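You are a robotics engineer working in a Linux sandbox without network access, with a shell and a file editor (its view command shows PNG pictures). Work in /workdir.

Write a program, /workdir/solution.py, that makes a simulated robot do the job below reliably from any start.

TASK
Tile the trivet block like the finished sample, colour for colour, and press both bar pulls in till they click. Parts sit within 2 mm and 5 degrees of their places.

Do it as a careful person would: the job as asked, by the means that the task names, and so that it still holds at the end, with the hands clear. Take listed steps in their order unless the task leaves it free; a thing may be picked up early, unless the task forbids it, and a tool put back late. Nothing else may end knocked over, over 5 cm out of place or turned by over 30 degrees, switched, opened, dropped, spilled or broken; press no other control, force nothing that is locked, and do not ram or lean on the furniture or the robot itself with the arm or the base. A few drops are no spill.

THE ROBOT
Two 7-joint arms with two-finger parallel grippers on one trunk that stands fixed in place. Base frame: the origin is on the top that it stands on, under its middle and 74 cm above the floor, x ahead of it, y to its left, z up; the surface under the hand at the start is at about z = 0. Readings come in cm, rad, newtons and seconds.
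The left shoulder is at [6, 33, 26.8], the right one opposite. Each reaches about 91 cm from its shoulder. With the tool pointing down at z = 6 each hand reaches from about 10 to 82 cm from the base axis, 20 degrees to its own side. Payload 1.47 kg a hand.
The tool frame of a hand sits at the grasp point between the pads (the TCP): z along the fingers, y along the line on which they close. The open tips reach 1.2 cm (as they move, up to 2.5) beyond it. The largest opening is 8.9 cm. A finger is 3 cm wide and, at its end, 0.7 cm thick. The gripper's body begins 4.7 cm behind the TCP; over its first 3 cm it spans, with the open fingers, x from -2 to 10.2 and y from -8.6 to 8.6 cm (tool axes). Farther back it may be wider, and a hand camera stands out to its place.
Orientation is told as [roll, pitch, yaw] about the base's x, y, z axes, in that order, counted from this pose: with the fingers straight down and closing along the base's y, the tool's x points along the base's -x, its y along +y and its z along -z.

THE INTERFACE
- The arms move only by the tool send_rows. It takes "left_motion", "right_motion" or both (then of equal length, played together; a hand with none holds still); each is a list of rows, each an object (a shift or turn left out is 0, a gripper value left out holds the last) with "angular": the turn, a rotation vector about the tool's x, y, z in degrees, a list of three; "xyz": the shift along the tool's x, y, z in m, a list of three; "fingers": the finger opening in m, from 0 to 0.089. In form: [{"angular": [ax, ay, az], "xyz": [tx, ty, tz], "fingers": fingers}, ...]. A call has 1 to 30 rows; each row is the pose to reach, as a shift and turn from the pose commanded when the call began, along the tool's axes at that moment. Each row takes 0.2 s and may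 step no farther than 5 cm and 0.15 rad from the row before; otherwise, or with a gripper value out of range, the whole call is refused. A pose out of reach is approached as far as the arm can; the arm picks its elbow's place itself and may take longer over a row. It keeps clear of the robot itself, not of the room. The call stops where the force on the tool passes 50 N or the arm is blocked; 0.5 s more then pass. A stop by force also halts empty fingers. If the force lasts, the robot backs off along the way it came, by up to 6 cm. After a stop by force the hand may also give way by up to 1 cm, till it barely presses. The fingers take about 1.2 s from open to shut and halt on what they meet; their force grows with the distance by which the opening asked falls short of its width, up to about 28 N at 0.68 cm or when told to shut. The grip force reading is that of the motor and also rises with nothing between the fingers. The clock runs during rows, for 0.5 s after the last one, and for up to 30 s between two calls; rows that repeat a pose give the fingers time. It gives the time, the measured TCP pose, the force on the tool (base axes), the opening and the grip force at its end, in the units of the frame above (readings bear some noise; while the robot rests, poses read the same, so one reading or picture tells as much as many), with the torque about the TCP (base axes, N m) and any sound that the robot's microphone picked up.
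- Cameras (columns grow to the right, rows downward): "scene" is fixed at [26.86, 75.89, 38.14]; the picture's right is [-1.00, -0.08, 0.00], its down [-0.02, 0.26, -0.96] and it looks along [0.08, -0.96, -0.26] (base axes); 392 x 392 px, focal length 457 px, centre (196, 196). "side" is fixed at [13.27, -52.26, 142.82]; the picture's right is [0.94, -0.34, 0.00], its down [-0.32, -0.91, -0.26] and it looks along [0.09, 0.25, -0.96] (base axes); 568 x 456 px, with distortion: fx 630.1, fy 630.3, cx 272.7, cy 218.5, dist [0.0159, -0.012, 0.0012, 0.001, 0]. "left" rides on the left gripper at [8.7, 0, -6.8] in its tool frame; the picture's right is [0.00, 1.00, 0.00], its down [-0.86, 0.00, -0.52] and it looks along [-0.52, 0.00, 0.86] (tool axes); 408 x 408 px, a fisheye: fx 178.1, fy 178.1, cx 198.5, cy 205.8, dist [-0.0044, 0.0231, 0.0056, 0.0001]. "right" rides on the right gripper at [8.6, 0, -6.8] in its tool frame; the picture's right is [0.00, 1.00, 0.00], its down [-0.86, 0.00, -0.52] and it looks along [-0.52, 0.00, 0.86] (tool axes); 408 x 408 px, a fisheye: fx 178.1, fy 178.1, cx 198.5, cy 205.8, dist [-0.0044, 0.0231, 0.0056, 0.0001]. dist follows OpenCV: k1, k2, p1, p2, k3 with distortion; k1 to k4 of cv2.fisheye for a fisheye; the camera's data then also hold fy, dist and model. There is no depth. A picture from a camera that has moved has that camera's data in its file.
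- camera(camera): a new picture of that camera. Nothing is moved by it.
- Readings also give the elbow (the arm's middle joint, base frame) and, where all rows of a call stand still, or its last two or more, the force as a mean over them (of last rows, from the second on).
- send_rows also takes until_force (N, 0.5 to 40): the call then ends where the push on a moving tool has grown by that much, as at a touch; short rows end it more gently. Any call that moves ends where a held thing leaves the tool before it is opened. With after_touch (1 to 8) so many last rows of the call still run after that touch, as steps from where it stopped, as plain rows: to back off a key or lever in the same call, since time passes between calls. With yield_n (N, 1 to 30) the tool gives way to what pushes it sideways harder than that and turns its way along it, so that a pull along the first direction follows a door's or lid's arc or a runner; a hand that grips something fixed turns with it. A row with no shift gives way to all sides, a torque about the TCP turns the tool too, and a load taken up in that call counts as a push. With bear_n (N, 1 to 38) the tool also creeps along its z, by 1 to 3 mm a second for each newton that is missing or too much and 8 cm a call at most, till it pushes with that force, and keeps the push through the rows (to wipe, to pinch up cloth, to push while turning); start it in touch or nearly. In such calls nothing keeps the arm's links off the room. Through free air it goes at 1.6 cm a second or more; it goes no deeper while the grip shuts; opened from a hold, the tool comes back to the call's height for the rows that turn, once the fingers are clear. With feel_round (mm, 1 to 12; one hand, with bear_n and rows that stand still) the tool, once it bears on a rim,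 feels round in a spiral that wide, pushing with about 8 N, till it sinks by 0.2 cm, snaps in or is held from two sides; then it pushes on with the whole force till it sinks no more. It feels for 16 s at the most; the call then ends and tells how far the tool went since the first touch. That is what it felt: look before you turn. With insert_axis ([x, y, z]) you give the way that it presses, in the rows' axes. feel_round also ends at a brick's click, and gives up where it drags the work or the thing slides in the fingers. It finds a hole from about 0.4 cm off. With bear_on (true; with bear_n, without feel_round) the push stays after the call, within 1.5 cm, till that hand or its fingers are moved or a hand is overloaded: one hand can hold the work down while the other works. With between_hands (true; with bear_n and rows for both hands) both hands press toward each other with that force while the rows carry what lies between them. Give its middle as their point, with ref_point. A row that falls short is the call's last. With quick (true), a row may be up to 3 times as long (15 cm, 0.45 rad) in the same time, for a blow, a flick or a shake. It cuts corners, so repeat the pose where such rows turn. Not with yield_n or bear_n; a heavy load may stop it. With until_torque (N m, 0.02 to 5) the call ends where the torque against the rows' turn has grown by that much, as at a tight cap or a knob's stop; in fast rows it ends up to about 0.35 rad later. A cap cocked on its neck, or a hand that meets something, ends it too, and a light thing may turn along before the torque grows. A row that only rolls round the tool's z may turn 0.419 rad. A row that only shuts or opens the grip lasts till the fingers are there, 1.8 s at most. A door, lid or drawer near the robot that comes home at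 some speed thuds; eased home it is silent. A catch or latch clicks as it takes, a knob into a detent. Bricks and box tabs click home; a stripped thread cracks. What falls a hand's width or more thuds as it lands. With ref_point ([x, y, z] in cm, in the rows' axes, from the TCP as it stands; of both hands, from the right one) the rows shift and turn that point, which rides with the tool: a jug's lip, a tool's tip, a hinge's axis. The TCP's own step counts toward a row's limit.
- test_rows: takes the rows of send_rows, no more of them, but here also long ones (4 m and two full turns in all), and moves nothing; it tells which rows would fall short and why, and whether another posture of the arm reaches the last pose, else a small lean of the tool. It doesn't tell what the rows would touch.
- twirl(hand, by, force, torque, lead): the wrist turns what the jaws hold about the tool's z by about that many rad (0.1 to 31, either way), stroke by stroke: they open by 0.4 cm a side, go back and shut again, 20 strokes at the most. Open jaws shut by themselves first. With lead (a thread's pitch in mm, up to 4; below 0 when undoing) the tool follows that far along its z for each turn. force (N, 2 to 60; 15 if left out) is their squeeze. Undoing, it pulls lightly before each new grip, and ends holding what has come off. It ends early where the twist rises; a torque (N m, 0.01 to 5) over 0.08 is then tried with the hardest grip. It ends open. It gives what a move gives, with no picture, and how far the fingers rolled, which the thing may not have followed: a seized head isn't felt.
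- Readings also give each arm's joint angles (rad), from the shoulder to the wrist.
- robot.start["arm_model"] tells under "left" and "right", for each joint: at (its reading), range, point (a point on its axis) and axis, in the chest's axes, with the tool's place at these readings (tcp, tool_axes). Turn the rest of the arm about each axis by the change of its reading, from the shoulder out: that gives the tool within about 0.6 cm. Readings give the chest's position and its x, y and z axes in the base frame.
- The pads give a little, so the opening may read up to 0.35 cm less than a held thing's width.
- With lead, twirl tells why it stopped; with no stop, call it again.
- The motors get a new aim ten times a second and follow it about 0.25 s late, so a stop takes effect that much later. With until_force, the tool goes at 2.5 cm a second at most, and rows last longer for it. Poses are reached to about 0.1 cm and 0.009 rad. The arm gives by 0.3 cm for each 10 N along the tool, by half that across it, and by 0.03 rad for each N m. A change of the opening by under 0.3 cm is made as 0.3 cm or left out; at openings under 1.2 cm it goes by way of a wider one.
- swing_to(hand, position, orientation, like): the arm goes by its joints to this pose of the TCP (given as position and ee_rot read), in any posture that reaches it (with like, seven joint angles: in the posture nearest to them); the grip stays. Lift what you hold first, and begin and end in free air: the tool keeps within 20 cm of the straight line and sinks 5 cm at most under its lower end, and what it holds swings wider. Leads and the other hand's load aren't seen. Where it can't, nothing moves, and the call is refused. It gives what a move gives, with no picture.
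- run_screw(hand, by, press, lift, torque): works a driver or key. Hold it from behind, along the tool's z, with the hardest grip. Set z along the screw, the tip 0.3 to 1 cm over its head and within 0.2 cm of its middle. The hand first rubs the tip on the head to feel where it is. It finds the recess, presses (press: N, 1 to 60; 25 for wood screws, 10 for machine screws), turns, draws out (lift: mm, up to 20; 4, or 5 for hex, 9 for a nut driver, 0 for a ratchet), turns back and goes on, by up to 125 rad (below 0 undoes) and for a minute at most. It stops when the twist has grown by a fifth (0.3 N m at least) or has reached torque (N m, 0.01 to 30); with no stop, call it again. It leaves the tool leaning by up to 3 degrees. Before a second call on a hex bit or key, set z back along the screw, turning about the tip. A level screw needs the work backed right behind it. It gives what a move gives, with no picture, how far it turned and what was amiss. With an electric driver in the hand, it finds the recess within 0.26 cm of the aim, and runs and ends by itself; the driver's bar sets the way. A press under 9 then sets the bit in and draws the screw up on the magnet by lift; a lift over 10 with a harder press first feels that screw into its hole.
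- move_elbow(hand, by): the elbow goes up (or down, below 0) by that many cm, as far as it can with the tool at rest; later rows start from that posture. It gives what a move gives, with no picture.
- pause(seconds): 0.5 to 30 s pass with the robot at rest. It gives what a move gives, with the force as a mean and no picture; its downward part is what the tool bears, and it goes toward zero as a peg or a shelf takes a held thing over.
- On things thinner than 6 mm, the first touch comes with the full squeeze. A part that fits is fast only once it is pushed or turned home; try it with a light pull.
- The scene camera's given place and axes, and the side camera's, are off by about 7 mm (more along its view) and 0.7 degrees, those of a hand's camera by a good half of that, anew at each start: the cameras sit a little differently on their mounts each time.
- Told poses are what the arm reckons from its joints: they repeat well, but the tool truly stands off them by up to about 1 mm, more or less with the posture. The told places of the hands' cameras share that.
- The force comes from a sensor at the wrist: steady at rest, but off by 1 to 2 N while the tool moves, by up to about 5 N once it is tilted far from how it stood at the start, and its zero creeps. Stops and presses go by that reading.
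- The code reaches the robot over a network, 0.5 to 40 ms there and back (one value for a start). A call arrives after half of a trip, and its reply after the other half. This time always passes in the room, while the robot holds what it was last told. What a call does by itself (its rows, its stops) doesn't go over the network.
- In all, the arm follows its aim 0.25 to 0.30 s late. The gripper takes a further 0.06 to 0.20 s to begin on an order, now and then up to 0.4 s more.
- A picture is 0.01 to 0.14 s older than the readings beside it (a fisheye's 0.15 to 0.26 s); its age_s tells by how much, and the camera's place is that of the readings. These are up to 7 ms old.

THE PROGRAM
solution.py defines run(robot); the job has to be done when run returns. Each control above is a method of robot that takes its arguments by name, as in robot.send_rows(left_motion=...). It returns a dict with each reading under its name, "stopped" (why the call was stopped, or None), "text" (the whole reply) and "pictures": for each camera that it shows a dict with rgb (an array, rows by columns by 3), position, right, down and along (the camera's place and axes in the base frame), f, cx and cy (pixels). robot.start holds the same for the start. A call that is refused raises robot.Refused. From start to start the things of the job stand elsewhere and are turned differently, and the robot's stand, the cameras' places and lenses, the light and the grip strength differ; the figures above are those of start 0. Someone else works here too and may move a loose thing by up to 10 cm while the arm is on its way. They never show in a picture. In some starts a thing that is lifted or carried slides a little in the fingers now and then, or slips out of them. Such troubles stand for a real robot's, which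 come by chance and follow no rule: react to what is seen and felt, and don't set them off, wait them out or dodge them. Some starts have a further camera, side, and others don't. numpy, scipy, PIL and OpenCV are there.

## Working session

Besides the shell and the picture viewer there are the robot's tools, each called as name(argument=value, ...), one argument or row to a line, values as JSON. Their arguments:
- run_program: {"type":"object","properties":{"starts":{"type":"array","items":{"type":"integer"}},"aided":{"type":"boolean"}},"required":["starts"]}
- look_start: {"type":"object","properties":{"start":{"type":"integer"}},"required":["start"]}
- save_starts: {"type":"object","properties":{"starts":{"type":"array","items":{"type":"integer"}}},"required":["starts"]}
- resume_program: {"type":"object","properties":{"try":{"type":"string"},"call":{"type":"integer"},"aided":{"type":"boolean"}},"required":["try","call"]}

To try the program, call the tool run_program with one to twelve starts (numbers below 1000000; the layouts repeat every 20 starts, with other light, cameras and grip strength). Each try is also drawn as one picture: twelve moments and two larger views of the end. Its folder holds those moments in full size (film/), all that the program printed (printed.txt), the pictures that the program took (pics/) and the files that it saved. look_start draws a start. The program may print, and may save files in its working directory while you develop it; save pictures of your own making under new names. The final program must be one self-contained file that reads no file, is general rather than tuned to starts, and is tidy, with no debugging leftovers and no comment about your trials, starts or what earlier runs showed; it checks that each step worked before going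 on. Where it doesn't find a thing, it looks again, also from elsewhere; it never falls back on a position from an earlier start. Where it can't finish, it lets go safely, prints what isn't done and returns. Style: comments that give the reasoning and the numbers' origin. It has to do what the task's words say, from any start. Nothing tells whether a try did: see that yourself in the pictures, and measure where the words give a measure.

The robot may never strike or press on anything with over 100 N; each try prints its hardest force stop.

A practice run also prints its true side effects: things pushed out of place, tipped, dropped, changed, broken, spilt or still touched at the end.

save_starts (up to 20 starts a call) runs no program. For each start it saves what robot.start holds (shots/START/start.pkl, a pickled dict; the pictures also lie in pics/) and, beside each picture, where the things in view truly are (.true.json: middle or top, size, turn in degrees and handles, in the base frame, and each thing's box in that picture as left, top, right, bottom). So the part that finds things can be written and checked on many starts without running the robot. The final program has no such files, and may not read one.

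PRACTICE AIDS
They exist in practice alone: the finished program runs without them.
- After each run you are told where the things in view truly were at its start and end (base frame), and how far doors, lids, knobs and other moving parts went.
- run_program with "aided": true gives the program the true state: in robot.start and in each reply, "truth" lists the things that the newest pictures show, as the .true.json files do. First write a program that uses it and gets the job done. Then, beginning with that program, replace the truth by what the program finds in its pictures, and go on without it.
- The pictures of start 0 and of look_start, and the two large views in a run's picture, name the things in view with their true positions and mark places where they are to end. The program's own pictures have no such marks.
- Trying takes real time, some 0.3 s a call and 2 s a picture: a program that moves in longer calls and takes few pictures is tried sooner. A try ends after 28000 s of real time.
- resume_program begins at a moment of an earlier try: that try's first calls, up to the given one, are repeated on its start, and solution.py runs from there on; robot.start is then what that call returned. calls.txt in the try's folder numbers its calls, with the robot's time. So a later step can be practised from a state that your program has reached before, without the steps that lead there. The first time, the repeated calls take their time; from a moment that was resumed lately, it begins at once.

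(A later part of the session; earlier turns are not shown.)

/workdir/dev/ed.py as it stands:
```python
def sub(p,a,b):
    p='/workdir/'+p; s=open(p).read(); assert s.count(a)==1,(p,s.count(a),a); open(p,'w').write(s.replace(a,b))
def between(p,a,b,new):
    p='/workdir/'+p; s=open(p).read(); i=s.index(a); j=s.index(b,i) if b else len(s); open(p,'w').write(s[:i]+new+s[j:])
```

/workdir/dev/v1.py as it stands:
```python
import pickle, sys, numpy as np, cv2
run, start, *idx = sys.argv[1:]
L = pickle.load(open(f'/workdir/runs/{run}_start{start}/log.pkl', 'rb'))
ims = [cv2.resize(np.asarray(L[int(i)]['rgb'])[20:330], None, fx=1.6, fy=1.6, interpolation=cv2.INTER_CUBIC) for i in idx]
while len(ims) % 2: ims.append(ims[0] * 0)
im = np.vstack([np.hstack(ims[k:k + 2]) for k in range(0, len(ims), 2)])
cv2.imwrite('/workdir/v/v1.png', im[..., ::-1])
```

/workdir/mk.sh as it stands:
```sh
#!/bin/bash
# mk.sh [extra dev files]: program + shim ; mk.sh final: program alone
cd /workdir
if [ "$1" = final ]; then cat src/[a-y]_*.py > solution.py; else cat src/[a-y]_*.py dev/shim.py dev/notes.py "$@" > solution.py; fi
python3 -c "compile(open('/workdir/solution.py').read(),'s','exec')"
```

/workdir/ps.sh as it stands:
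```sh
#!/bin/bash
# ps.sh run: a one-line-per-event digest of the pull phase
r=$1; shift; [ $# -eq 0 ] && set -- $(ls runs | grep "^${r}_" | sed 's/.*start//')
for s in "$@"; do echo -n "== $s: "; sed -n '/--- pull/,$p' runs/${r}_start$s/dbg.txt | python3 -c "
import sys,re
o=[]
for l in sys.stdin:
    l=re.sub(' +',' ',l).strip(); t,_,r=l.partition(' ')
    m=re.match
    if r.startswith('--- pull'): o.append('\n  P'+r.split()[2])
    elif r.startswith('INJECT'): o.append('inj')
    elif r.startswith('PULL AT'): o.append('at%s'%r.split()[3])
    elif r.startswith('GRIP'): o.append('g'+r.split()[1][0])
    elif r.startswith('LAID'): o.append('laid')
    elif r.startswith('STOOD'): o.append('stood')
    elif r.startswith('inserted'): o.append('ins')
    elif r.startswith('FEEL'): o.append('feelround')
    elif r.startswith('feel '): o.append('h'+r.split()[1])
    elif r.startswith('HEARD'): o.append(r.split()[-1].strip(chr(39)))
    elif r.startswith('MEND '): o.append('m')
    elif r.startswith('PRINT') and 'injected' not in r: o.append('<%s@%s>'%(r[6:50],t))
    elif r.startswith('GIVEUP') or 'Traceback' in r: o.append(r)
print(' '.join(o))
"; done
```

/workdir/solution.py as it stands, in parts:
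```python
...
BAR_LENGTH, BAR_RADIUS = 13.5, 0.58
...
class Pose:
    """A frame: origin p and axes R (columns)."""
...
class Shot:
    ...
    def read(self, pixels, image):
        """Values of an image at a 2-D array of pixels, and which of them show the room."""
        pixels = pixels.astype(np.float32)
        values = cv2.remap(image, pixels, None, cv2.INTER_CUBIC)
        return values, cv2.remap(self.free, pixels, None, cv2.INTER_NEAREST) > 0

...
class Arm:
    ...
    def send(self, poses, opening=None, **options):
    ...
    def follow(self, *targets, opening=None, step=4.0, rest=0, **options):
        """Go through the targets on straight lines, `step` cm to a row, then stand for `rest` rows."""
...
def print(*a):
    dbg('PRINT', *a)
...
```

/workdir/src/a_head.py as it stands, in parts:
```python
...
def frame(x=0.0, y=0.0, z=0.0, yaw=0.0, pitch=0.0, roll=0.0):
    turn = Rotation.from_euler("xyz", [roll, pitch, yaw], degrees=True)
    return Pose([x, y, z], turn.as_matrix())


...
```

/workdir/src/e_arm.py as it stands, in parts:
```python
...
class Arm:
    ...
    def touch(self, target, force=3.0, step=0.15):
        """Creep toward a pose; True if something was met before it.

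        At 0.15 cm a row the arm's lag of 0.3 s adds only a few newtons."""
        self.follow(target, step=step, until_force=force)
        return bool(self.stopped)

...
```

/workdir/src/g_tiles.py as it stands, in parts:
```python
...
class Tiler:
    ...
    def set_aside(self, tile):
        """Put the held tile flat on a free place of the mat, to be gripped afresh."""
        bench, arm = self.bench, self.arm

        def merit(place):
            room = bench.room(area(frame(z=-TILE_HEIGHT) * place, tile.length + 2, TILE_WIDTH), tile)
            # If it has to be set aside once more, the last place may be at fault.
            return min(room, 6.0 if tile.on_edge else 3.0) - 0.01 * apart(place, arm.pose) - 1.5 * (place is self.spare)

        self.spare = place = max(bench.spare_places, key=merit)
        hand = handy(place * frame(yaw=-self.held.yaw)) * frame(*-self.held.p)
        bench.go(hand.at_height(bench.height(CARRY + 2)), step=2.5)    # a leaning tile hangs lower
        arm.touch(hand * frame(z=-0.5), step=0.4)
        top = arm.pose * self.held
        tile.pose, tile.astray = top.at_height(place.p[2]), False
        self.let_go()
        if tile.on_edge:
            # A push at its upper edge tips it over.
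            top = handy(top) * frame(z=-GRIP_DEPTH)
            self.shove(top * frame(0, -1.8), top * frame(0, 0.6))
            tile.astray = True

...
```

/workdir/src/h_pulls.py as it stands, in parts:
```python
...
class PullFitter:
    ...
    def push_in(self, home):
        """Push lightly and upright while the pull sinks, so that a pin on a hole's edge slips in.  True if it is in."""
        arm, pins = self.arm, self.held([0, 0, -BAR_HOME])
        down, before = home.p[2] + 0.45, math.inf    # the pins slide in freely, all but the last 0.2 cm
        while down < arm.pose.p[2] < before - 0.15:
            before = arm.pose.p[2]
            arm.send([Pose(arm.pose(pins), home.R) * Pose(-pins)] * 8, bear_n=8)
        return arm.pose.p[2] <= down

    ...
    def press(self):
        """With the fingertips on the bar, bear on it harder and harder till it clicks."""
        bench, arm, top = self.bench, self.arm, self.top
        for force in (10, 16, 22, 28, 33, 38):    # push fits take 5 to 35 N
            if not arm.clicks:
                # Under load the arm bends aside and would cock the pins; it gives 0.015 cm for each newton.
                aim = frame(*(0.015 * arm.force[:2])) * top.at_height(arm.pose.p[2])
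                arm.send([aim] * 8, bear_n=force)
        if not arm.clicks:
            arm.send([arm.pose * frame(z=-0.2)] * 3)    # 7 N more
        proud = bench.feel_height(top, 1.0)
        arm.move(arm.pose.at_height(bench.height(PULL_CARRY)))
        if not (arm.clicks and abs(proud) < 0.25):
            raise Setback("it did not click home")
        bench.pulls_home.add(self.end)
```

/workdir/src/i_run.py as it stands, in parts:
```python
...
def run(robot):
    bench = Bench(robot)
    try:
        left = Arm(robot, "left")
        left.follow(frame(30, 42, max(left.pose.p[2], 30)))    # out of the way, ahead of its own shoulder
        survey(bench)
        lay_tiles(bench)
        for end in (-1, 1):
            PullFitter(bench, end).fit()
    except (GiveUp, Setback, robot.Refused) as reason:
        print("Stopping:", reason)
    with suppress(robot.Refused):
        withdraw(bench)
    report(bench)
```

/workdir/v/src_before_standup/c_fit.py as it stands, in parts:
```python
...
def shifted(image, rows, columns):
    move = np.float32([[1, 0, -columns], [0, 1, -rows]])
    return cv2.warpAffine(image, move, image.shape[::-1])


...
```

```bash
cd /workdir && python3 dev/v1.py 031 187 109 110; grep -l "tilt 1[78][0-9]" runs/0[12]*/dbg.txt runs/03*/dbg.txt | tr '\n' ' '
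```

```text
runs/011_start16/dbg.txt runs/012_start17/dbg.txt runs/024_start143/dbg.txt runs/031_start182/dbg.txt runs/031_start184/dbg.txt runs/031_start185/dbg.txt runs/031_start187/dbg.txt 
```

View /workdir/v/v1.png

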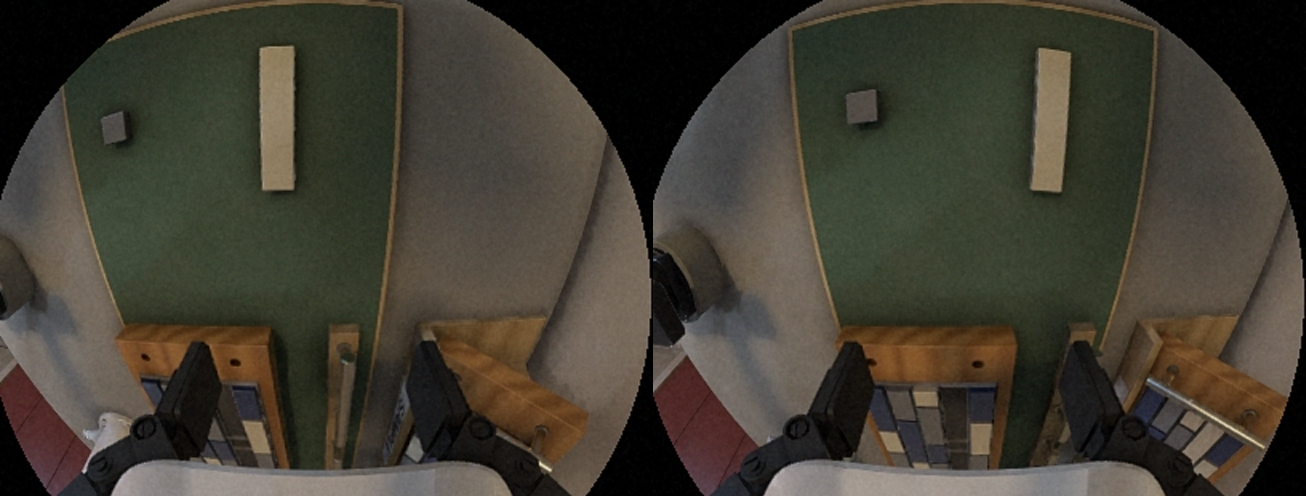

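```bash
cd /workdir && cat > /tmp/e.py <<'EOF'
from ed import *
sub('src/g_tiles.py',"arm.touch(hand * frame(z=-0.5), step=0.4)","arm.touch(hand * frame(z=-0.5), step=0.25)")
EOF
cd dev && PYTHONPATH=. python3 /tmp/e.py; cd ..; ./mk.sh dev/x3.py
```

```text
(no output)
```

run_program(
  starts=[188,189,190,191,192,193],
  aided=true,
)

```text
start 188: the program ran to its end; ended at 826 s after 491 calls; force stops 0; side effects: none; picture: runs/032_start188/film.png
truly, at the start (base frame, cm): trivet block middle [27.1, -20.3, 2.6], turned -89.0 degrees; long tile middle [24.3, -44.3, 1.4], turned -88.0 degrees; square tile middle [24.4, -53.7, 1.4], turned -89.0 degrees; long tile middle [23.9, 3.7, 1.4], turned -91.0 degrees; square tile middle [23.8, 13.1, 1.4], turned -89.0 degrees; medium tile middle [29.8, -43.0, 1.4], turned -91.0 degrees; short tile middle [29.9, -52.4, 1.4], turned -90.0 degrees; medium tile middle [29.4, 2.4, 1.4], turned -87.0 degrees; short tile middle [29.3, 11.8, 1.4], turned -89.0 degrees; medium tile middle [35.3, -42.9, 1.4], turned -87.0 degrees; short tile middle [35.4, -52.3, 1.4], turned -91.0 degrees; medium tile middle [34.9, 2.5, 1.4], turned -88.0 degrees; short tile middle [34.8, 11.9, 1.4], turned -90.0 degrees; medium tile middle [40.8, -42.9, 1.4], turned -87.0 degrees; short tile middle [40.9, -52.3, 1.4], turned -90.0 degrees; medium tile middle [40.4, 2.5, 1.4], turned -91.0 degrees
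truly, at the end (base frame, cm): trivet block middle [27.1, -20.3, 2.6], turned -89.0 degrees; long tile middle [24.5, -20.3, 4.4], turned -89.0 degrees; square tile middle [27.0, -11.2, 4.4], turned -89.0 degrees; long tile middle [29.6, -15.1, 4.4], turned -89.0 degrees; square tile middle [29.7, -21.6, 4.4], turned -89.0 degrees; medium tile middle [21.8, -13.8, 4.4], turned -89.0 degrees; short tile middle [27.2, -28.0, 4.4], turned -89.0 degrees; medium tile middle [27.1, -16.4, 4.4], turned -89.0 degrees; short tile middle [21.9, -20.3, 4.4], turned -90.0 degrees; medium tile middle [29.7, -26.8, 4.4], turned -89.0 degrees; short tile middle [24.6, -28.1, 4.4], turned -89.0 degrees; medium tile middle [32.3, -18.9, 4.4], turned -89.0 degrees; short tile middle [32.2, -12.4, 4.4], turned -89.0 degrees; medium tile middle [22.0, -26.9, 4.4], turned -89.0 degrees; short tile middle [27.2, -22.9, 4.4], turned -89.0 degrees; medium tile middle [32.3, -26.7, 4.4], turned -89.0 degrees

start 189: the program ran to its end; ended at 810 s after 471 calls; force stops 0; side effects: none; picture: runs/032_start189/film.png
truly, at the start (base frame, cm): trivet block middle [27.5, -22.0, 2.6], turned -90.0 degrees; long tile middle [24.5, -46.0, 1.4], turned -89.0 degrees; square tile middle [24.5, -55.4, 1.4], turned -90.0 degrees; long tile middle [24.5, 2.0, 1.4], turned -92.0 degrees; square tile middle [24.5, 11.4, 1.4], turned -90.0 degrees; medium tile middle [30.0, -44.7, 1.4], turned -92.0 degrees; short tile middle [30.0, -54.1, 1.4], turned -91.0 degrees; medium tile middle [30.0, 0.7, 1.4], turned -88.0 degrees; short tile middle [30.0, 10.1, 1.4], turned -90.0 degrees; medium tile middle [35.5, -44.7, 1.4], turned -88.0 degrees; short tile middle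 [35.5, -54.1, 1.4], turned -92.0 degrees; medium tile middle [35.5, 0.7, 1.4], turned -89.0 degrees; short tile middle [35.5, 10.1, 1.4], turned -91.0 degrees; medium tile middle [41.0, -44.7, 1.4], turned -88.0 degrees; short tile middle [41.0, -54.1, 1.4], turned -91.0 degrees; medium tile middle [41.0, 0.7, 1.4], turned -92.0 degrees
truly, at the end (base frame, cm): trivet block middle [27.5, -22.0, 2.6], turned -90.0 degrees; long tile middle [24.9, -22.0, 4.4], turned -91.0 degrees; square tile middle [27.5, -12.9, 4.4], turned -90.0 degrees; long tile middle [30.1, -16.8, 4.4], turned -90.0 degrees; square tile middle [30.1, -23.3, 4.4], turned -91.0 degrees; medium tile middle [22.3, -15.5, 4.4], turned -90.0 degrees; short tile middle [27.6, -29.8, 4.4], turned -90.0 degrees; medium tile middle [27.6, -18.1, 4.4], turned -90.0 degrees; short tile middle [22.3, -22.0, 4.4], turned -90.0 degrees; medium tile middle [30.1, -28.5, 4.4], turned -90.0 degrees; short tile middle [25.0, -29.8, 4.4], turned -90.0 degrees; medium tile middle [32.7, -20.7, 4.4], turned -90.0 degrees; short tile middle [32.7, -14.2, 4.4], turned -90.0 degrees; medium tile middle [22.3, -28.5, 4.4], turned -90.0 degrees; short tile middle [27.6, -24.6, 4.4], turned -90.0 degrees; medium tile middle [32.7, -28.5, 4.4], turned -90.0 degrees

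start 190: the program ran to its end; ended at 891 s after 519 calls; force stops 0; side effects: none; picture: runs/032_start190/film.png
truly, at the start (base frame, cm): trivet block middle [27.5, -22.0, 2.6], turned -90.0 degrees; long tile middle [24.5, -46.0, 1.4], turned -89.0 degrees; square tile middle [24.5, -55.4, 1.4], turned -90.0 degrees; long tile middle [24.5, 2.0, 1.4], turned -92.0 degrees; square tile middle [24.5, 11.4, 1.4], turned -90.0 degrees; medium tile middle [30.0, -44.7, 1.4], turned -92.0 degrees; short tile middle [30.0, -54.1, 1.4], turned -91.0 degrees; medium tile middle [30.0, 0.7, 1.4], turned -88.0 degrees; short tile middle [30.0, 10.1, 1.4], turned -90.0 degrees; medium tile middle [35.5, -44.7, 1.4], turned -88.0 degrees; short tile middle [35.5, -54.1, 1.4], turned -92.0 degrees; medium tile middle [35.5, 0.7, 1.4], turned -89.0 degrees; short tile middle [35.5, 10.1, 1.4], turned -91.0 degrees; medium tile middle [41.0, -44.7, 1.4], turned -88.0 degrees; short tile middle [41.0, -54.1, 1.4], turned -91.0 degrees; medium tile middle [41.0, 0.7, 1.4], turned -92.0 degrees
truly, at the end (base frame, cm): trivet block middle [27.5, -22.0, 2.6], turned -90.0 degrees; long tile middle [24.9, -22.0, 4.4], turned -90.0 degrees; square tile middle [27.5, -12.9, 4.4], turned -90.0 degrees; long tile middle [30.1, -16.8, 4.4], turned -90.0 degrees; square tile middle [30.1, -23.3, 4.4], turned -89.0 degrees; medium tile middle [22.3, -15.5, 4.4], turned -90.0 degrees; short tile middle [27.5, -29.8, 4.4], turned -90.0 degrees; medium tile middle [27.5, -18.1, 4.4], turned -90.0 degrees; short tile middle [22.3, -22.0, 4.4], turned -90.0 degrees; medium tile middle [30.1, -28.5, 4.4], turned -90.0 degrees; short tile middle [25.0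, -29.8, 4.4], turned -90.0 degrees; medium tile middle [32.8, -20.7, 4.4], turned -90.0 degrees; short tile middle [32.7, -14.2, 4.4], turned -90.0 degrees; medium tile middle [22.4, -28.5, 4.4], turned -90.0 degrees; short tile middle [27.5, -24.6, 4.4], turned -90.0 degrees; medium tile middle [32.7, -28.5, 4.4], turned -90.0 degrees

start 191: the program ran to its end; ended at 829 s after 490 calls; force stops 0; side effects: none; picture: runs/032_start191/film.png
truly, at the start (base frame, cm): trivet block middle [27.2, -20.7, 2.6], turned -90.0 degrees; long tile middle [24.1, -44.7, 1.4], turned -89.0 degrees; square tile middle [24.1, -54.1, 1.4], turned -90.0 degrees; long tile middle [24.2, 3.3, 1.4], turned -92.0 degrees; square tile middle [24.3, 12.7, 1.4], turned -90.0 degrees; medium tile middle [29.6, -43.4, 1.4], turned -92.0 degrees; short tile middle [29.6, -52.8, 1.4], turned -91.0 degrees; medium tile middle [29.7, 2.0, 1.4], turned -88.0 degrees; short tile middle [29.7, 11.4, 1.4], turned -90.0 degrees; medium tile middle [35.1, -43.5, 1.4], turned -88.0 degrees; short tile middle [35.1, -52.9, 1.4], turned -92.0 degrees; medium tile middle [35.2, 1.9, 1.4], turned -89.0 degrees; short tile middle [35.2, 11.3, 1.4], turned -91.0 degrees; medium tile middle [40.6, -43.5, 1.4], turned -88.0 degrees; short tile middle [40.6, -52.9, 1.4], turned -91.0 degrees; medium tile middle [40.7, 1.9, 1.4], turned -92.0 degrees
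truly, at the end (base frame, cm): trivet block middle [27.2, -20.7, 2.6], turned -90.0 degrees; long tile middle [24.6, -20.7, 4.4], turned -90.0 degrees; square tile middle [27.2, -11.6, 4.4], turned -90.0 degrees; long tile middle [29.8, -15.5, 4.4], turned -90.0 degrees; square tile middle [29.8, -22.0, 4.4], turned -91.0 degrees; medium tile middle [22.0, -14.2, 4.4], turned -90.0 degrees; short tile middle [27.2, -28.5, 4.4], turned -90.0 degrees; medium tile middle [27.2, -16.8, 4.4], turned -90.0 degrees; short tile middle [22.0, -20.7, 4.4], turned -90.0 degrees; medium tile middle [29.8, -27.3, 4.4], turned -90.0 degrees; short tile middle [24.6, -28.5, 4.4], turned -89.0 degrees; medium tile middle [32.4, -19.5, 4.4], turned -90.0 degrees; short tile middle [32.4, -12.9, 4.4], turned -90.0 degrees; medium tile middle [22.0, -27.3, 4.4], turned -90.0 degrees; short tile middle [27.2, -23.3, 4.4], turned -90.0 degrees; medium tile middle [32.4, -27.2, 4.4], turned -90.0 degrees

start 192: the program ran to its end; ended at 771 s after 463 calls; force stops 0; side effects: none; picture: runs/032_start192/film.png
truly, at the start (base frame, cm): trivet block middle [27.1, -20.8, 2.6], turned -90.0 degrees; long tile middle [24.3, -44.8, 1.4], turned -89.0 degrees; square tile middle [24.4, -54.2, 1.4], turned -90.0 degrees; long tile middle [24.0, 3.2, 1.4], turned -92.0 degrees; square tile middle [23.9, 12.6, 1.4], turned -90.0 degrees; medium tile middle [29.8, -43.4, 1.4], turned -92.0 degrees; short tile middle [29.9, -52.8, 1.4], turned -91.0 degrees; medium tile middle [29.5, 2.0, 1.4], turned -88.0 degrees; short tile middle [29.4, 11.4, 1.4], turned -90.0 degrees; medium tile middle [35.3, -43.4, 1.4], turned -88.0 degrees; short tile middle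 [35.4, -52.8, 1.4], turned -92.0 degrees; medium tile middle [35.0, 2.0, 1.4], turned -89.0 degrees; short tile middle [34.9, 11.4, 1.4], turned -91.0 degrees; medium tile middle [40.8, -43.4, 1.4], turned -88.0 degrees; short tile middle [40.9, -52.8, 1.4], turned -91.0 degrees; medium tile middle [40.5, 2.0, 1.4], turned -92.0 degrees
truly, at the end (base frame, cm): trivet block middle [27.1, -20.8, 2.6], turned -90.0 degrees; long tile middle [24.5, -20.8, 4.4], turned -90.0 degrees; square tile middle [27.1, -11.7, 4.4], turned -90.0 degrees; long tile middle [29.7, -15.6, 4.4], turned -90.0 degrees; square tile middle [29.8, -22.0, 4.4], turned -90.0 degrees; medium tile middle [21.9, -14.3, 4.4], turned -90.0 degrees; short tile middle [24.5, -12.9, 4.4], turned -90.0 degrees; medium tile middle [27.1, -16.8, 4.4], turned -89.0 degrees; short tile middle [24.6, -28.6, 4.4], turned -90.0 degrees; medium tile middle [29.8, -27.3, 4.4], turned -90.0 degrees; short tile middle [21.9, -20.8, 4.4], turned -90.0 degrees; medium tile middle [32.4, -19.4, 4.4], turned -90.0 degrees; short tile middle [32.3, -12.9, 4.4], turned -90.0 degrees; medium tile middle [22.0, -27.3, 4.4], turned -90.0 degrees; short tile middle [27.2, -23.4, 4.4], turned -90.0 degrees; medium tile middle [32.4, -27.2, 4.4], turned -90.0 degrees

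start 193: the program ran to its end; ended at 792 s after 466 calls; force stops 0; side effects: none; picture: runs/032_start193/film.png
truly, at the start (base frame, cm): trivet block middle [27.5, -22.0, 2.6], turned -90.0 degrees; long tile middle [24.5, -46.0, 1.4], turned -89.0 degrees; square tile middle [24.5, -55.4, 1.4], turned -90.0 degrees; long tile middle [24.5, 2.0, 1.4], turned -92.0 degrees; square tile middle [24.5, 11.4, 1.4], turned -90.0 degrees; medium tile middle [30.0, -44.7, 1.4], turned -92.0 degrees; short tile middle [30.0, -54.1, 1.4], turned -91.0 degrees; medium tile middle [30.0, 0.7, 1.4], turned -88.0 degrees; short tile middle [30.0, 10.1, 1.4], turned -90.0 degrees; medium tile middle [35.5, -44.7, 1.4], turned -88.0 degrees; short tile middle [35.5, -54.1, 1.4], turned -92.0 degrees; medium tile middle [35.5, 0.7, 1.4], turned -89.0 degrees; short tile middle [35.5, 10.1, 1.4], turned -91.0 degrees; medium tile middle [41.0, -44.7, 1.4], turned -88.0 degrees; short tile middle [41.0, -54.1, 1.4], turned -91.0 degrees; medium tile middle [41.0, 0.7, 1.4], turned -92.0 degrees
truly, at the end (base frame, cm): trivet block middle [27.5, -22.0, 2.6], turned -90.0 degrees; long tile middle [25.0, -22.0, 4.4], turned -90.0 degrees; square tile middle [27.5, -12.9, 4.4], turned -90.0 degrees; long tile middle [30.1, -16.8, 4.4], turned -90.0 degrees; square tile middle [30.1, -23.3, 4.4], turned -90.0 degrees; medium tile middle [22.3, -15.5, 4.4], turned -90.0 degrees; short tile middle [27.5, -29.8, 4.4], turned -90.0 degrees; medium tile middle [27.5, -18.1, 4.4], turned -90.0 degrees; short tile middle [22.4, -22.0, 4.4], turned -90.0 degrees; medium tile middle [30.1, -28.5, 4.4], turned -90.0 degrees; short tile middle [25.0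, -29.8, 4.4], turned -90.0 degrees; medium tile middle [32.8, -20.6, 4.4], turned -90.0 degrees; short tile middle [27.5, -24.6, 4.4], turned -90.0 degrees; medium tile middle [22.4, -28.5, 4.4], turned -90.0 degrees; short tile middle [32.7, -14.2, 4.4], turned -90.0 degrees; medium tile middle [32.7, -28.5, 4.4], turned -90.0 degrees
```

```bash
cd /workdir; ./ps.sh 032 | cut -c1-300; grep -h REMEAS runs/032_*/dbg.txt
```

```text
== 188: 
  P-1 inj at0.76 gF at0.77 gF at0.76 gT laid at0.76 m gT stood m gT ins h0.20 snap h0.06 
  P1 m inj at0.76 gT laid at0.77 m gT stood gT ins h0.18 snap h0.05 <All tiles are laid and both pulls have click@826.2>
== 189: 
  P-1 inj at0.71 gT laid at0.76 m gT stood m gT ins h0.24 snap h0.10 
  P1 m inj h-inf at0.74 at0.78 gT laid at0.77 m gT stood m gT ins h0.23 snap h0.12 <All tiles are laid and both pulls have click@809.6>
== 190: 
  P-1 inj at0.71 gT laid at0.76 m gT stood gT ins h0.22 snap h0.08 
  P1 inj at0.77 gT laid at0.74 m gT <a pull: it slipped out of the fingers@742.4> at0.74 gT laid m at0.76 m gT stood gT ins h0.23 snap h0.10 <All tiles are laid and both pulls have click@890.6>
== 191: 
  P-1 m inj h-inf at0.77 at0.78 gT laid at0.76 m gT stood gT ins h0.16 snap h0.04 
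  P1 inj h1.27 at0.68 at0.65 gT laid at0.76 m gT stood gT feelround ins h0.16 snap h0.05 <All tiles are laid and both pulls have click@829.4>
== 192: 
  P-1 m inj at0.72 at0.73 gT laid at0.76 m gT stood gT ins h0.22 snap h0.11 
  P1 inj h0.22 snap h0.07 <All tiles are laid and both pulls have click@770.8>
== 193: 
  P-1 inj at0.75 gT laid at0.77 m gT stood gT ins h0.18 snap h0.06 
  P1 inj at0.71 gT laid m at0.76 m gT stood gT ins h0.17 snap h0.07 <All tiles are laid and both pulls have click@792.1>
```

```bash
cd /workdir && cat > /tmp/e.py <<'EOF'
from ed import *
H,I='src/h_pulls.py','src/i_run.py'
sub(H,"arm.send([Pose(arm.pose(pins), home.R) * Pose(-pins)] * 8, bear_n=8)","arm.follow(Pose(arm.pose(pins), home.R) * Pose(-pins), rest=7, bear_n=8)")
sub(H,"arm.send([aim] * 8, bear_n=force)","arm.follow(aim, rest=7, bear_n=force)")
sub(I,'''    except (GiveUp, Setback, robot.Refused) as reason:
''','''    except Exception as reason:    # whatever it is, the hand must not be left holding on
''')
EOF
cd dev && PYTHONPATH=. python3 /tmp/e.py; cd ..; ./mk.sh final; awk 'length>120{print FILENAME": "FNR": "length}' src/*.py; python3 - <<'EOF'
import ast,re,collections
s=open('/workdir/solution.py').read(); t=ast.parse(s)
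use=collections.Counter()
for n in ast.walk(t):
    if isinstance(n,ast.Name) and isinstance(n.ctx,ast.Load): use[n.id]+=1
    if isinstance(n,ast.Attribute) and isinstance(n.ctx,ast.Load): use[n.attr]+=1
for n in ast.walk(t):
    names=[]
    if isinstance(n,(ast.FunctionDef,ast.ClassDef)): names=[n.name]
    if isinstance(n,ast.Name) and isinstance(n.ctx,ast.Store): names=[n.id]
    if isinstance(n,ast.Attribute) and isinstance(n.ctx,ast.Store): names=[n.attr]
    if isinstance(n,(ast.Import,ast.ImportFrom)): names=[a.asname or a.name for a in n.names]
    for k in names:
        if not use[k] and not k.startswith('_'): print('unused',k,n.lineno)
for f in ast.walk(t):
    if isinstance(f,ast.FunctionDef):
        loads={n.id for n in ast.walk(f) if isinstance(n,ast.Name) and isinstance(n.ctx,ast.Load)}
        for k in [a.arg for a in f.args.args]+[n.id for n in ast.walk(f) if isinstance(n,ast.Name) and isinstance(n.ctx,ast.Store)]:
            if k not in loads and k not in('_','self'): print('local unused',f.name,k)
print(len(s.splitlines()),'lines')
EOF
grep -n -i "start [0-9]\|trial\|run [0-9]\|debug\|truth\|earlier\|open(" solution.py
```

```text
src/c_fit.py: 50: 121
src/c_fit.py: 177: 122
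1651 lines
1297:    """What is new in a shot since an earlier one from the same place.
```

```bash
cd /workdir && awk 'length>120{print FILENAME":"FNR": "length}' src/*.py; sed -n '48,52p;175,179p' src/c_fit.py
```

```text
src/c_fit.py:50: 121
src/c_fit.py:177: 122
            # An end face mirrors the wood, so the bar seems to end at that face's upper arc.
            for angle in np.linspace(-0.6, 0.6, 7):
                point = way * BAR_LENGTH / 2 * along + BAR_RADIUS * (math.cos(angle) * toward + math.sin(angle) * beside)
                parts.append([*point, *beside, *(way * along), side])
            for x in np.linspace(-0.47, 0.47, 30) * BAR_LENGTH:
            end = cv2.blur(ends, (int(width - 2) | 1, 1))
            side = cv2.blur(sides, (1, int(length - 2) | 1))
            four = [shifted(end, s * length / 2, 0) for s in (-1, 1)] + [shifted(side, 0, s * width / 2) for s in (-1, 1)]
            score = 4 / sum(1 / (a + 1e-3) for a in four)
            if plain:
```

```bash
cd /workdir && cat mk.sh; wc -l src/*.py; ls runs | tail -5
```

```text
#!/bin/bash
# mk.sh [extra dev files]: program + shim ; mk.sh final: program alone
cd /workdir
if [ "$1" = final ]; then cat src/[a-y]_*.py > solution.py; else cat src/[a-y]_*.py dev/shim.py dev/notes.py "$@" > solution.py; fi
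python3 -c "compile(open('/workdir/solution.py').read(),'s','exec')"
  135 src/a_head.py
   98 src/b_shot.py
  190 src/c_fit.py
  111 src/d_read.py
  153 src/e_arm.py
  306 src/f_bench.py
  293 src/g_tiles.py
  297 src/h_pulls.py
   68 src/i_run.py
 1651 total
032_start189
032_start190
032_start191
032_start192
032_start193
```

```bash
cd /workdir && cat > /tmp/e.py <<'EOF'
from ed import *
sub('src/c_fit.py',
"""                point = way * BAR_LENGTH / 2 * along + BAR_RADIUS * (math.cos(angle) * toward + math.sin(angle) * beside)
""",
"""                outward = math.cos(angle) * toward + math.sin(angle) * beside
                point = way * BAR_LENGTH / 2 * along + BAR_RADIUS * outward
""")
sub('src/c_fit.py',
"""            four = [shifted(end, s * length / 2, 0) for s in (-1, 1)] + [shifted(side, 0, s * width / 2) for s in (-1, 1)]
""",
"""            four = [shifted(end, s * length / 2, 0) for s in (-1, 1)]
            four += [shifted(side, 0, s * width / 2) for s in (-1, 1)]
""")
EOF
cd dev && PYTHONPATH=. python3 /tmp/e.py; cd .. && ./mk.sh final && sed -n '36,60p' src/c_fit.py && awk 'length>120' solution.py | wc -l && sed -n '1,420p' solution.py
```

```text
class BarShape:
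    """A pull's bar, in blue over red, where steel stands out from wood whatever it mirrors."""

    @staticmethod
    def rim(eye):
        toward = np.array([0.0, *eye[1:]]) / np.linalg.norm(eye[1:])
        along = np.array([1.0, 0.0, 0.0])
        beside = np.cross(toward, along)
        parts = []
        for side, way in enumerate((1, -1)):
            # An end face mirrors the wood, so the bar seems to end at that face's upper arc.
            for angle in np.linspace(-0.6, 0.6, 7):
                outward = math.cos(angle) * toward + math.sin(angle) * beside
                point = way * BAR_LENGTH / 2 * along + BAR_RADIUS * outward
                parts.append([*point, *beside, *(way * along), side])
            for x in np.linspace(-0.47, 0.47, 30) * BAR_LENGTH:
                parts.append([*(x * along + way * BAR_RADIUS * beside), *along, *(way * beside), side + 2])
        return np.array(parts)

    @staticmethod
    def image(shot):
        return 80 * np.minimum(np.log((shot.rgb[..., 2] + 10) / (shot.rgb[..., 0] + 10)), -0.2)

0
"""Tile the trivet block like the finished sample, then press in both bar pulls.

The right arm does the job and its hand camera does all the seeing.  That
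camera's told place is off by about 0.4 cm, twice what a pocket forgives, so it
is first calibrated on the block.  The pockets are read from the block's ribs
and the colours from the sample.  Each part is then looked at, gripped, measured
in the fingers, set down by touch and checked; one that was moved or has slipped
is looked for and taken again.

Lengths are in cm, forces in N.  Every frame here is upright: z up, x along the
thing's length.  The hand's frame is the tool frame turned over, so its z points
from the fingertips to the wrist and the camera rides on its -x side.
"""
import math
from contextlib import suppress
from itertools import product

import cv2
import numpy as np
from scipy.optimize import least_squares, linear_sum_assignment, minimize
from scipy.spatial.transform import Rotation

# The kit, as measured in calibrated pictures and by touch.
BLOCK = (30.0, 16.0, 3.0)    # length, width, height of its top over the mat
MAT_HEIGHT = 0.9             # the mat's top over the table
PITCH = 2.6                  # the ribs stand on a square grid of this pitch ...
ROWS, UNITS = 5, 8           # ... with so many rows of so many units
RIB_HEIGHT = 0.5
TILE_WIDTH, TILE_HEIGHT = 2.2, 1.0
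HOLE = (12.9, 4.8, 0.49)     # the pulls' holes: +-along, +-across, radius
BAR_LENGTH, BAR_RADIUS = 13.5, 0.58
POST_RADIUS = 0.45           # a bar stands on two posts ...
COLLAR_RADIUS = 0.7          # ... which end in a collar and a pin
BAR_HOME = 3.15              # a bar's axis over the block when it is home
RACK = (30.2, 2.4, 1.5)      # length, width, height of its top over the mat
BAR_IN_RACK = (8.5, 4.65)    # a racked bar's middle: +-along the rack, over the mat
EASEL = (32.0, 12.4)         # length and depth, seen from above
EASEL_TILT = 50.0            # degrees
EASEL_MIDDLE = 9.5           # the middle of the sample's tiles over the table

# The hand.
TIP = 2.5                    # nearly shut fingers end this far below the TCP
FINGER = (3.0, 0.7)          # a fingertip's width and thickness
LENS = 8.65                  # the camera rides this far to -x of the TCP
TURN_OVER = np.diag([-1.0, 1.0, -1.0])    # hand axes <-> tool axes


class GiveUp(Exception):
    """A step failed and trying again did not help."""


class Setback(Exception):
    """A step failed in a way that a new look and a new try may mend."""


class Slipped(Setback):
    """What the hand held is gone."""


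class FellShort(Setback):
    """The hand did not get to where it was sent."""


# ---------------------------------------------------------------- geometry

class Pose:
    """A frame: origin p and axes R (columns)."""

    def __init__(self, p=(0.0, 0.0, 0.0), R=None):
        self.p = np.array(p, float)
        self.R = np.eye(3) if R is None else np.array(R, float)

    def __call__(self, points):
        return np.asarray(points, float) @ self.R.T + self.p

    def __mul__(self, other):
        return Pose(self(other.p), self.R @ other.R)

    def local(self, points):
        return (np.asarray(points, float) - self.p) @ self.R

    def inverse(self):
        return Pose(-self.p @ self.R, self.R.T)

    def moved(self, step):
        """Shifted along, and turned (rad) about, its own axes."""
        return self * Pose(step[:3], Rotation.from_rotvec(step[3:]).as_matrix())

    def at_height(self, z):
        return Pose([self.p[0], self.p[1], z], self.R)

    def levelled(self):
        return frame(*self.p, self.yaw)

    @property
    def yaw(self):
        return math.degrees(math.atan2(self.R[1, 0], self.R[0, 0]))

    @property
    def angles(self):
        """Yaw, pitch and roll; the yaw counts within the wrist's range, which ends near +90 degrees."""
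        roll, pitch, yaw = Rotation.from_matrix(self.R).as_euler("xyz", degrees=True)
        return np.array([90 - (90 - yaw) % 360, pitch, roll])

    @property
    def tilt(self):
        return math.degrees(math.acos(np.clip(self.R[2, 2], -1, 1)))


def frame(x=0.0, y=0.0, z=0.0, yaw=0.0, pitch=0.0, roll=0.0):
    turn = Rotation.from_euler("xyz", [roll, pitch, yaw], degrees=True)
    return Pose([x, y, z], turn.as_matrix())


def apart(a, b):
    """Level distance between two poses."""
    return float(np.linalg.norm(a.p[:2] - b.p[:2]))


def angle_between(a, b, period=180.0):
    """Difference in yaw of things that look the same every `period` degrees."""
    return abs((a.yaw - b.yaw + period / 2) % period - period / 2)


def grid(xs, ys, z=0.0):
    x, y = np.meshgrid(xs, ys, indexing="ij")
    return np.stack([x, y, np.full(x.shape, float(z))], -1)


def corners(xs, ys, zs):
    return np.array([(x, y, z) for x in xs for y in ys for z in zs], float)


def tile_length(units):
    return (units - 1) * PITCH + TILE_WIDTH


# ---------------------------------------------------------------- pictures

EDGE_FLOOR = 7.0    # grey levels over two pixels: about three times the cameras' grain


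class Shot:
    """A picture of the hand camera, and the way between it and the room."""

    def __init__(self, picture, hand, opening, mount):
        self.rgb = np.asarray(picture["rgb"], np.float32)
        self.hand = hand
        self.mount = mount    # the camera's error on its mount, shared by all shots
        u, _, vt = np.linalg.svd(np.stack([picture[k] for k in ("right", "down", "along")], 1))
        self.told = Pose(picture["position"], u @ vt)
        self.focal = np.array([picture["f"], picture.get("fy", picture["f"])])
        # The told centre counts from a pixel's corner, OpenCV from its middle.
        self.centre = np.array([picture["cx"], picture["cy"]]) - 0.5
        self.dist = picture["dist"]
        self.free = np.zeros(self.rgb.shape[:2], np.uint8)
        size = len(self.free)
        cv2.circle(self.free, (size // 2, size // 2), size // 2 - 8, 1, -1)
        self.free[3 * size // 4:] = 0    # the palm fills the lowest quarter
        pad = opening / 2
        tip, knuckle, link = (corners((-1.6, 1.6), (pad - 0.1, outer), (z,))
                              for outer, z in ((pad + 1.0, -TIP - 0.15), (pad + 2.2, 1.2), (9.0, 5.0)))
        for side in (-1, 1):
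            self.hide(hand(np.vstack([tip, knuckle]) * [1, side, 1]))
            self.hide(hand(np.vstack([knuckle, link]) * [1, side, 1]))

    @property
    def eye(self):
        return self.told.moved(self.mount)

    def hide(self, points):
        """Leave out what a convex thing with these corners covers."""
        hull = cv2.convexHull(np.round(self.project(points)).astype(np.int32))
        cv2.fillConvexPoly(self.free, hull, 0)

    def project(self, points):
        q = self.eye.local(points)
        radius = np.hypot(q[..., 0], q[..., 1]) + 1e-9
        angle = np.arctan2(radius, q[..., 2])
        a2, k = angle * angle, self.dist
        bent = angle * (1 + a2 * (k[0] + a2 * (k[1] + a2 * (k[2] + a2 * k[3]))))
        return q[..., :2] * (bent / radius)[..., None] * self.focal + self.centre

    def read(self, pixels, image):
        """Values of an image at a 2-D array of pixels, and which of them show the room."""
        pixels = pixels.astype(np.float32)
        values = cv2.remap(image, pixels, None, cv2.INTER_CUBIC)
        return values, cv2.remap(self.free, pixels, None, cv2.INTER_NEAREST) > 0

    def sample(self, points, image=None):
        return self.read(self.project(points), self.rgb if image is None else image)

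    def colour(self, pose, length, width=TILE_WIDTH):
        """Log colour of a tile's top, or None if it is not in view.

        Glare only ever adds light, so the darker part of the face is taken."""
        patch = grid(np.linspace(-1, 1, 15) * (length / 2 - 0.45), np.linspace(-1, 1, 5) * 0.27 * width)
        values, seen = self.sample(pose(patch))
        if seen.mean() < 0.6:
            return None
        values = values[seen]
        darker = values[np.argsort(values.sum(1))[:len(values) // 2]]
        return np.log(np.maximum(darker.mean(0), 1.0))

    def edges(self, image, points, outward, reach):
        """Look for an edge near each point, `reach` pixels either way.

        A one-channel image has to fall on the way out; in colour any change
        counts.  Of several edges the innermost is taken, because shadows, side
        faces and neighbours all lie farther out than a thing's own rim.
        Gives the pixels found, the edges' normals, and which points are in view
        and which of them have an edge."""
        pixels = self.project(points[0])
        along = self.project(points[0] + 0.02 * points[1]) - pixels
        along /= np.linalg.norm(along, axis=1, keepdims=True) + 1e-12
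        normal = along[:, ::-1] * [1, -1]
        out = self.project(points[0] + 0.02 * outward) - pixels
        normal *= np.where((out * normal).sum(1) < 0, -1, 1)[:, None]
        steps = np.arange(-reach - 1, reach + 1.01, 0.25)
        line = pixels[:, None] + steps[:, None] * normal[:, None]
        profile, seen = self.read(line, image)
        for side in (-1, 1):
            profile = profile + self.read(line + side * along[:, None], image)[0]
        change = (profile[:, :-8] - profile[:, 8:]) / 3    # over two pixels
        change = np.linalg.norm(change, axis=2) if change.ndim == 3 else change
        before, here, after = change[:, :-2], change[:, 1:-1], change[:, 2:]
        floor = np.maximum(EDGE_FLOOR, 0.5 * change.max(1, keepdims=True))
        peak = (here >= before) & (here > after) & (here > floor)
        row, i = np.arange(len(pixels)), peak.argmax(1)
        a, b, c = before[row, i], here[row, i], after[row, i]
        offset = steps[i + 5] + 0.125 * (a - c) / np.minimum(a - 2 * b + c, -1e-6) * peak.any(1)
        seen = seen.all(1)
        return pixels + offset[:, None] * normal, normal, seen, seen & peak.any(1)


# ---------------------------------------------------------------- fitting outlines

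def rectangle_rim(length, width, spacing):
    """Points on a rectangle's four sides: place, direction, way out, side number."""
    parts = []
    for side, (out, half, run) in enumerate([((1, 0, 0), length / 2, width), ((-1, 0, 0), length / 2, width),
                                             ((0, 1, 0), width / 2, length), ((0, -1, 0), width / 2, length)]):
        out = np.array(out, float)
        along = np.cross([0, 0, 1], out)
        count = max(7, round(run / spacing))
        for u in np.linspace(0.3 - run / 2, run / 2 - 0.3, count):
            parts.append([*(half * out + u * along), *along, *out, side])
    return np.array(parts)


class TileShape:
    """A tile's outline; its pose is that of its top face."""

    def __init__(self, length, width=TILE_WIDTH, height=TILE_HEIGHT):
        self.width, self.height = width, height
        self.top = rectangle_rim(length, width, 0.3)

    def rim(self, eye):
        # Over a side face that shows, the bevel glints; the face's lower edge is the cleaner one.
        rim, sight = self.top.copy(), eye - self.top[:, :3]
        face_angle = self.height * (sight * rim[:, 6:9]).sum(1) / (sight * sight).sum(1)
        rim[face_angle > 0.02, 2] -= self.height    # 0.02 rad are 3.5 pixels
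        return rim

    @staticmethod
    def image(shot):
        # Glints on the bevels and the ribs are thin bright lines, which would double the edges.
        return cv2.morphologyEx(shot.rgb, cv2.MORPH_OPEN, np.ones((3, 3)))


class BarShape:
    """A pull's bar, in blue over red, where steel stands out from wood whatever it mirrors."""

    @staticmethod
    def rim(eye):
        toward = np.array([0.0, *eye[1:]]) / np.linalg.norm(eye[1:])
        along = np.array([1.0, 0.0, 0.0])
        beside = np.cross(toward, along)
        parts = []
        for side, way in enumerate((1, -1)):
            # An end face mirrors the wood, so the bar seems to end at that face's upper arc.
            for angle in np.linspace(-0.6, 0.6, 7):
                outward = math.cos(angle) * toward + math.sin(angle) * beside
                point = way * BAR_LENGTH / 2 * along + BAR_RADIUS * outward
                parts.append([*point, *beside, *(way * along), side])
            for x in np.linspace(-0.47, 0.47, 30) * BAR_LENGTH:
                parts.append([*(x * along + way * BAR_RADIUS * beside), *along, *(way * beside), side + 2])
        return np.array(parts)

    @staticmethod
    def image(shot):
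        return 80 * np.minimum(np.log((shot.rgb[..., 2] + 10) / (shot.rgb[..., 0] + 10)), -0.2)


class BlockShape:
    """The block's top: its outline and the four holes, in red less green, where its wood is bright."""

    def __init__(self):
        holes = []
        for x, y, _ in corners((-HOLE[0], HOLE[0]), (-HOLE[1], HOLE[1]), (0,)):
            for angle in np.linspace(0, 2 * np.pi, 10, endpoint=False):
                c, s = math.cos(angle), math.sin(angle)
                holes.append([x + HOLE[2] * c, y + HOLE[2] * s, 0, -s, c, 0, -c, -s, 0, 4])
        self.outline, self.holes = rectangle_rim(*BLOCK[:2], 0.7), np.array(holes)

    def rim(self, eye):
        # Where a side face shows, wood meets wood and the top's edge is not to be seen.
        face_hidden = ((self.outline[:, :3] - eye) * self.outline[:, 6:9]).sum(1) > 0.3
        return np.vstack([self.outline[face_hidden], self.holes])

    @staticmethod
    def image(shot):
        return shot.rgb[..., 0] - shot.rgb[..., 1]


def fit(shape, pose, shots, slack, reaches=(4, 2.5, 1.5), mount_slack=None, within=1.4):
    """Lay a shape's rim on the edges in the shots.

    `slack` tells how far the pose may be off along and about its own axes (cm,
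    degrees; 0 holds that one).  With `mount_slack` the camera's mount is fitted
    as well.  Gives the pose and, for each side of the shape that is in view, the
    share of it that has an edge `within` so many pixels; 1.4 are a bevel's width."""
    mount = shots[0].mount
    slack = np.concatenate([slack, np.zeros(6) if mount_slack is None else mount_slack])
    slack = slack * np.tile(np.repeat([1.0, math.pi / 180], 3), 2)
    free, state, mount_before = slack > 0, np.zeros(12), mount.copy()
    images = [shape.image(shot) for shot in shots]

    def place(values):
        state[free] = values * slack[free]
        mount[:] = mount_before + state[6:]
        return pose.moved(state[:6])

    def misses(values):
        now = place(values)
        return [((shot.project(now(rim[:, :3])) - pixels) * normal).sum(1)
                for shot, (rim, pixels, normal, _, _) in zip(shots, found)]

    def cost(values):
        # Edges are good to 0.3 px; the logarithm keeps stray ones from pulling.
        miss = np.concatenate([m[f[4]] for m, f in zip(misses(values), found)]) / 0.3
        scale = reach * 1.3
        return np.concatenate([np.sign(miss) * scale * np.sqrt(np.log1p((miss / scale) ** 2)), 2 * values])

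    values = np.zeros(free.sum())
    for reach in reaches:
        now, found = place(values), []
        for shot, image in zip(shots, images):
            rim = shape.rim(now.local(shot.eye.p))
            found.append((rim, *shot.edges(image, (now(rim[:, :3]), rim[:, 3:6] @ now.R.T),
                                           rim[:, 6:9] @ now.R.T, reach)))
        values = least_squares(cost, values, method="lm", xtol=1e-4, ftol=1e-4).x
    close = np.concatenate([(np.abs(m) < within) & f[4] for m, f in zip(misses(values), found)])
    seen = np.concatenate([f[3] for f in found])
    sides = np.concatenate([f[0][:, 9] for f in found])
    support = {int(side): close[seen & (sides == side)].mean()
               for side in set(sides) if (seen & (sides == side)).sum() >= 4}
    return place(values), support


# ---------------------------------------------------------------- searching

CELL = 0.12    # cm to a pixel of a top view: about what the camera resolves from 20 cm
HUE_WEIGHT = 2.5    # light and shade change brightness far more than hue, so hue weighs more


def tones(image, blur):
    """Log colours, in which a step is the same in light and in shade."""
    image = np.log(cv2.GaussianBlur(np.maximum(image, 0), (0, 0), blur) + 15)
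    light = image.mean(2, keepdims=True)
    return light + HUE_WEIGHT * (image - light)


def shifted(image, rows, columns):
    move = np.float32([[1, 0, -columns], [0, 1, -rows]])
    return cv2.warpAffine(image, move, image.shape[::-1])


def find_rectangles(shots, middle, reach, sizes, cell=CELL, plain=True, most=12):
    """Level rectangles of the given sizes at the height of `middle`, within `reach` of it.

    All four sides have to show an edge, so a piece of a longer thing or a gap
    between things scores low.  Gives (score, index of the size, pose), best first."""
    steps = np.arange(-reach, reach, cell)
    count = len(steps)
    views = []
    for shot in shots:
        top, seen = shot.sample(grid(steps, steps) + middle)
        views.append(np.dstack([tones(top, 1.3), cv2.erode(np.float32(seen), np.ones((5, 5)))]))
    turn = min(6.0, math.degrees(4 * cell / max(max(size) for size in sizes)))
    best = np.zeros((len(sizes), count, count), np.float32)
    best_yaw = np.zeros_like(best)
    for yaw in np.linspace(0, 180, round(180 / turn), endpoint=False):
        warp = cv2.getRotationMatrix2D(((count - 1) / 2,) * 2, -yaw, 1)
        ends = sides = busy = weight = 0
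        for view in views:
            turned = cv2.warpAffine(view, warp, (count, count))
            colour, seen = turned[..., :3], np.float32(turned[..., 3] > 0.99)
            gx, gy = (np.sqrt(cv2.transform(cv2.Sobel(colour, -1, *d) ** 2, np.ones((1, 3)))) / 4
                      for d in ((0, 1), (1, 0)))
            total = gx + gy + 0.2    # a step of 20 % counts half, a stronger one little more
            ends = ends + seen * np.maximum(gx - gy, 0) / total
            sides = sides + seen * np.maximum(gy - gx, 0) / total
            busy = busy + seen * (gx + gy) / total
            weight = weight + seen
        ends, sides, busy = (a / np.maximum(weight, 1) for a in (ends, sides, busy))
        for k, size in enumerate(sizes):
            length, width = (s / cell for s in size)
            end = cv2.blur(ends, (int(width - 2) | 1, 1))
            side = cv2.blur(sides, (1, int(length - 2) | 1))
            four = [shifted(end, s * length / 2, 0) for s in (-1, 1)]
            four += [shifted(side, 0, s * width / 2) for s in (-1, 1)]
            score = 4 / sum(1 / (a + 1e-3) for a in four)
            if plain:
                score -= 0.8 * cv2.blur(busy, (max(1, int(width - 9)) | 1, max(1, int(length - 9)) | 1))
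            score = cv2.warpAffine(score, warp, (count, count), flags=cv2.INTER_LINEAR | cv2.WARP_INVERSE_MAP)
            better = score > best[k]
            best[k][better], best_yaw[k][better] = score[better], yaw
    hits = []
    for k in range(len(sizes)):
```

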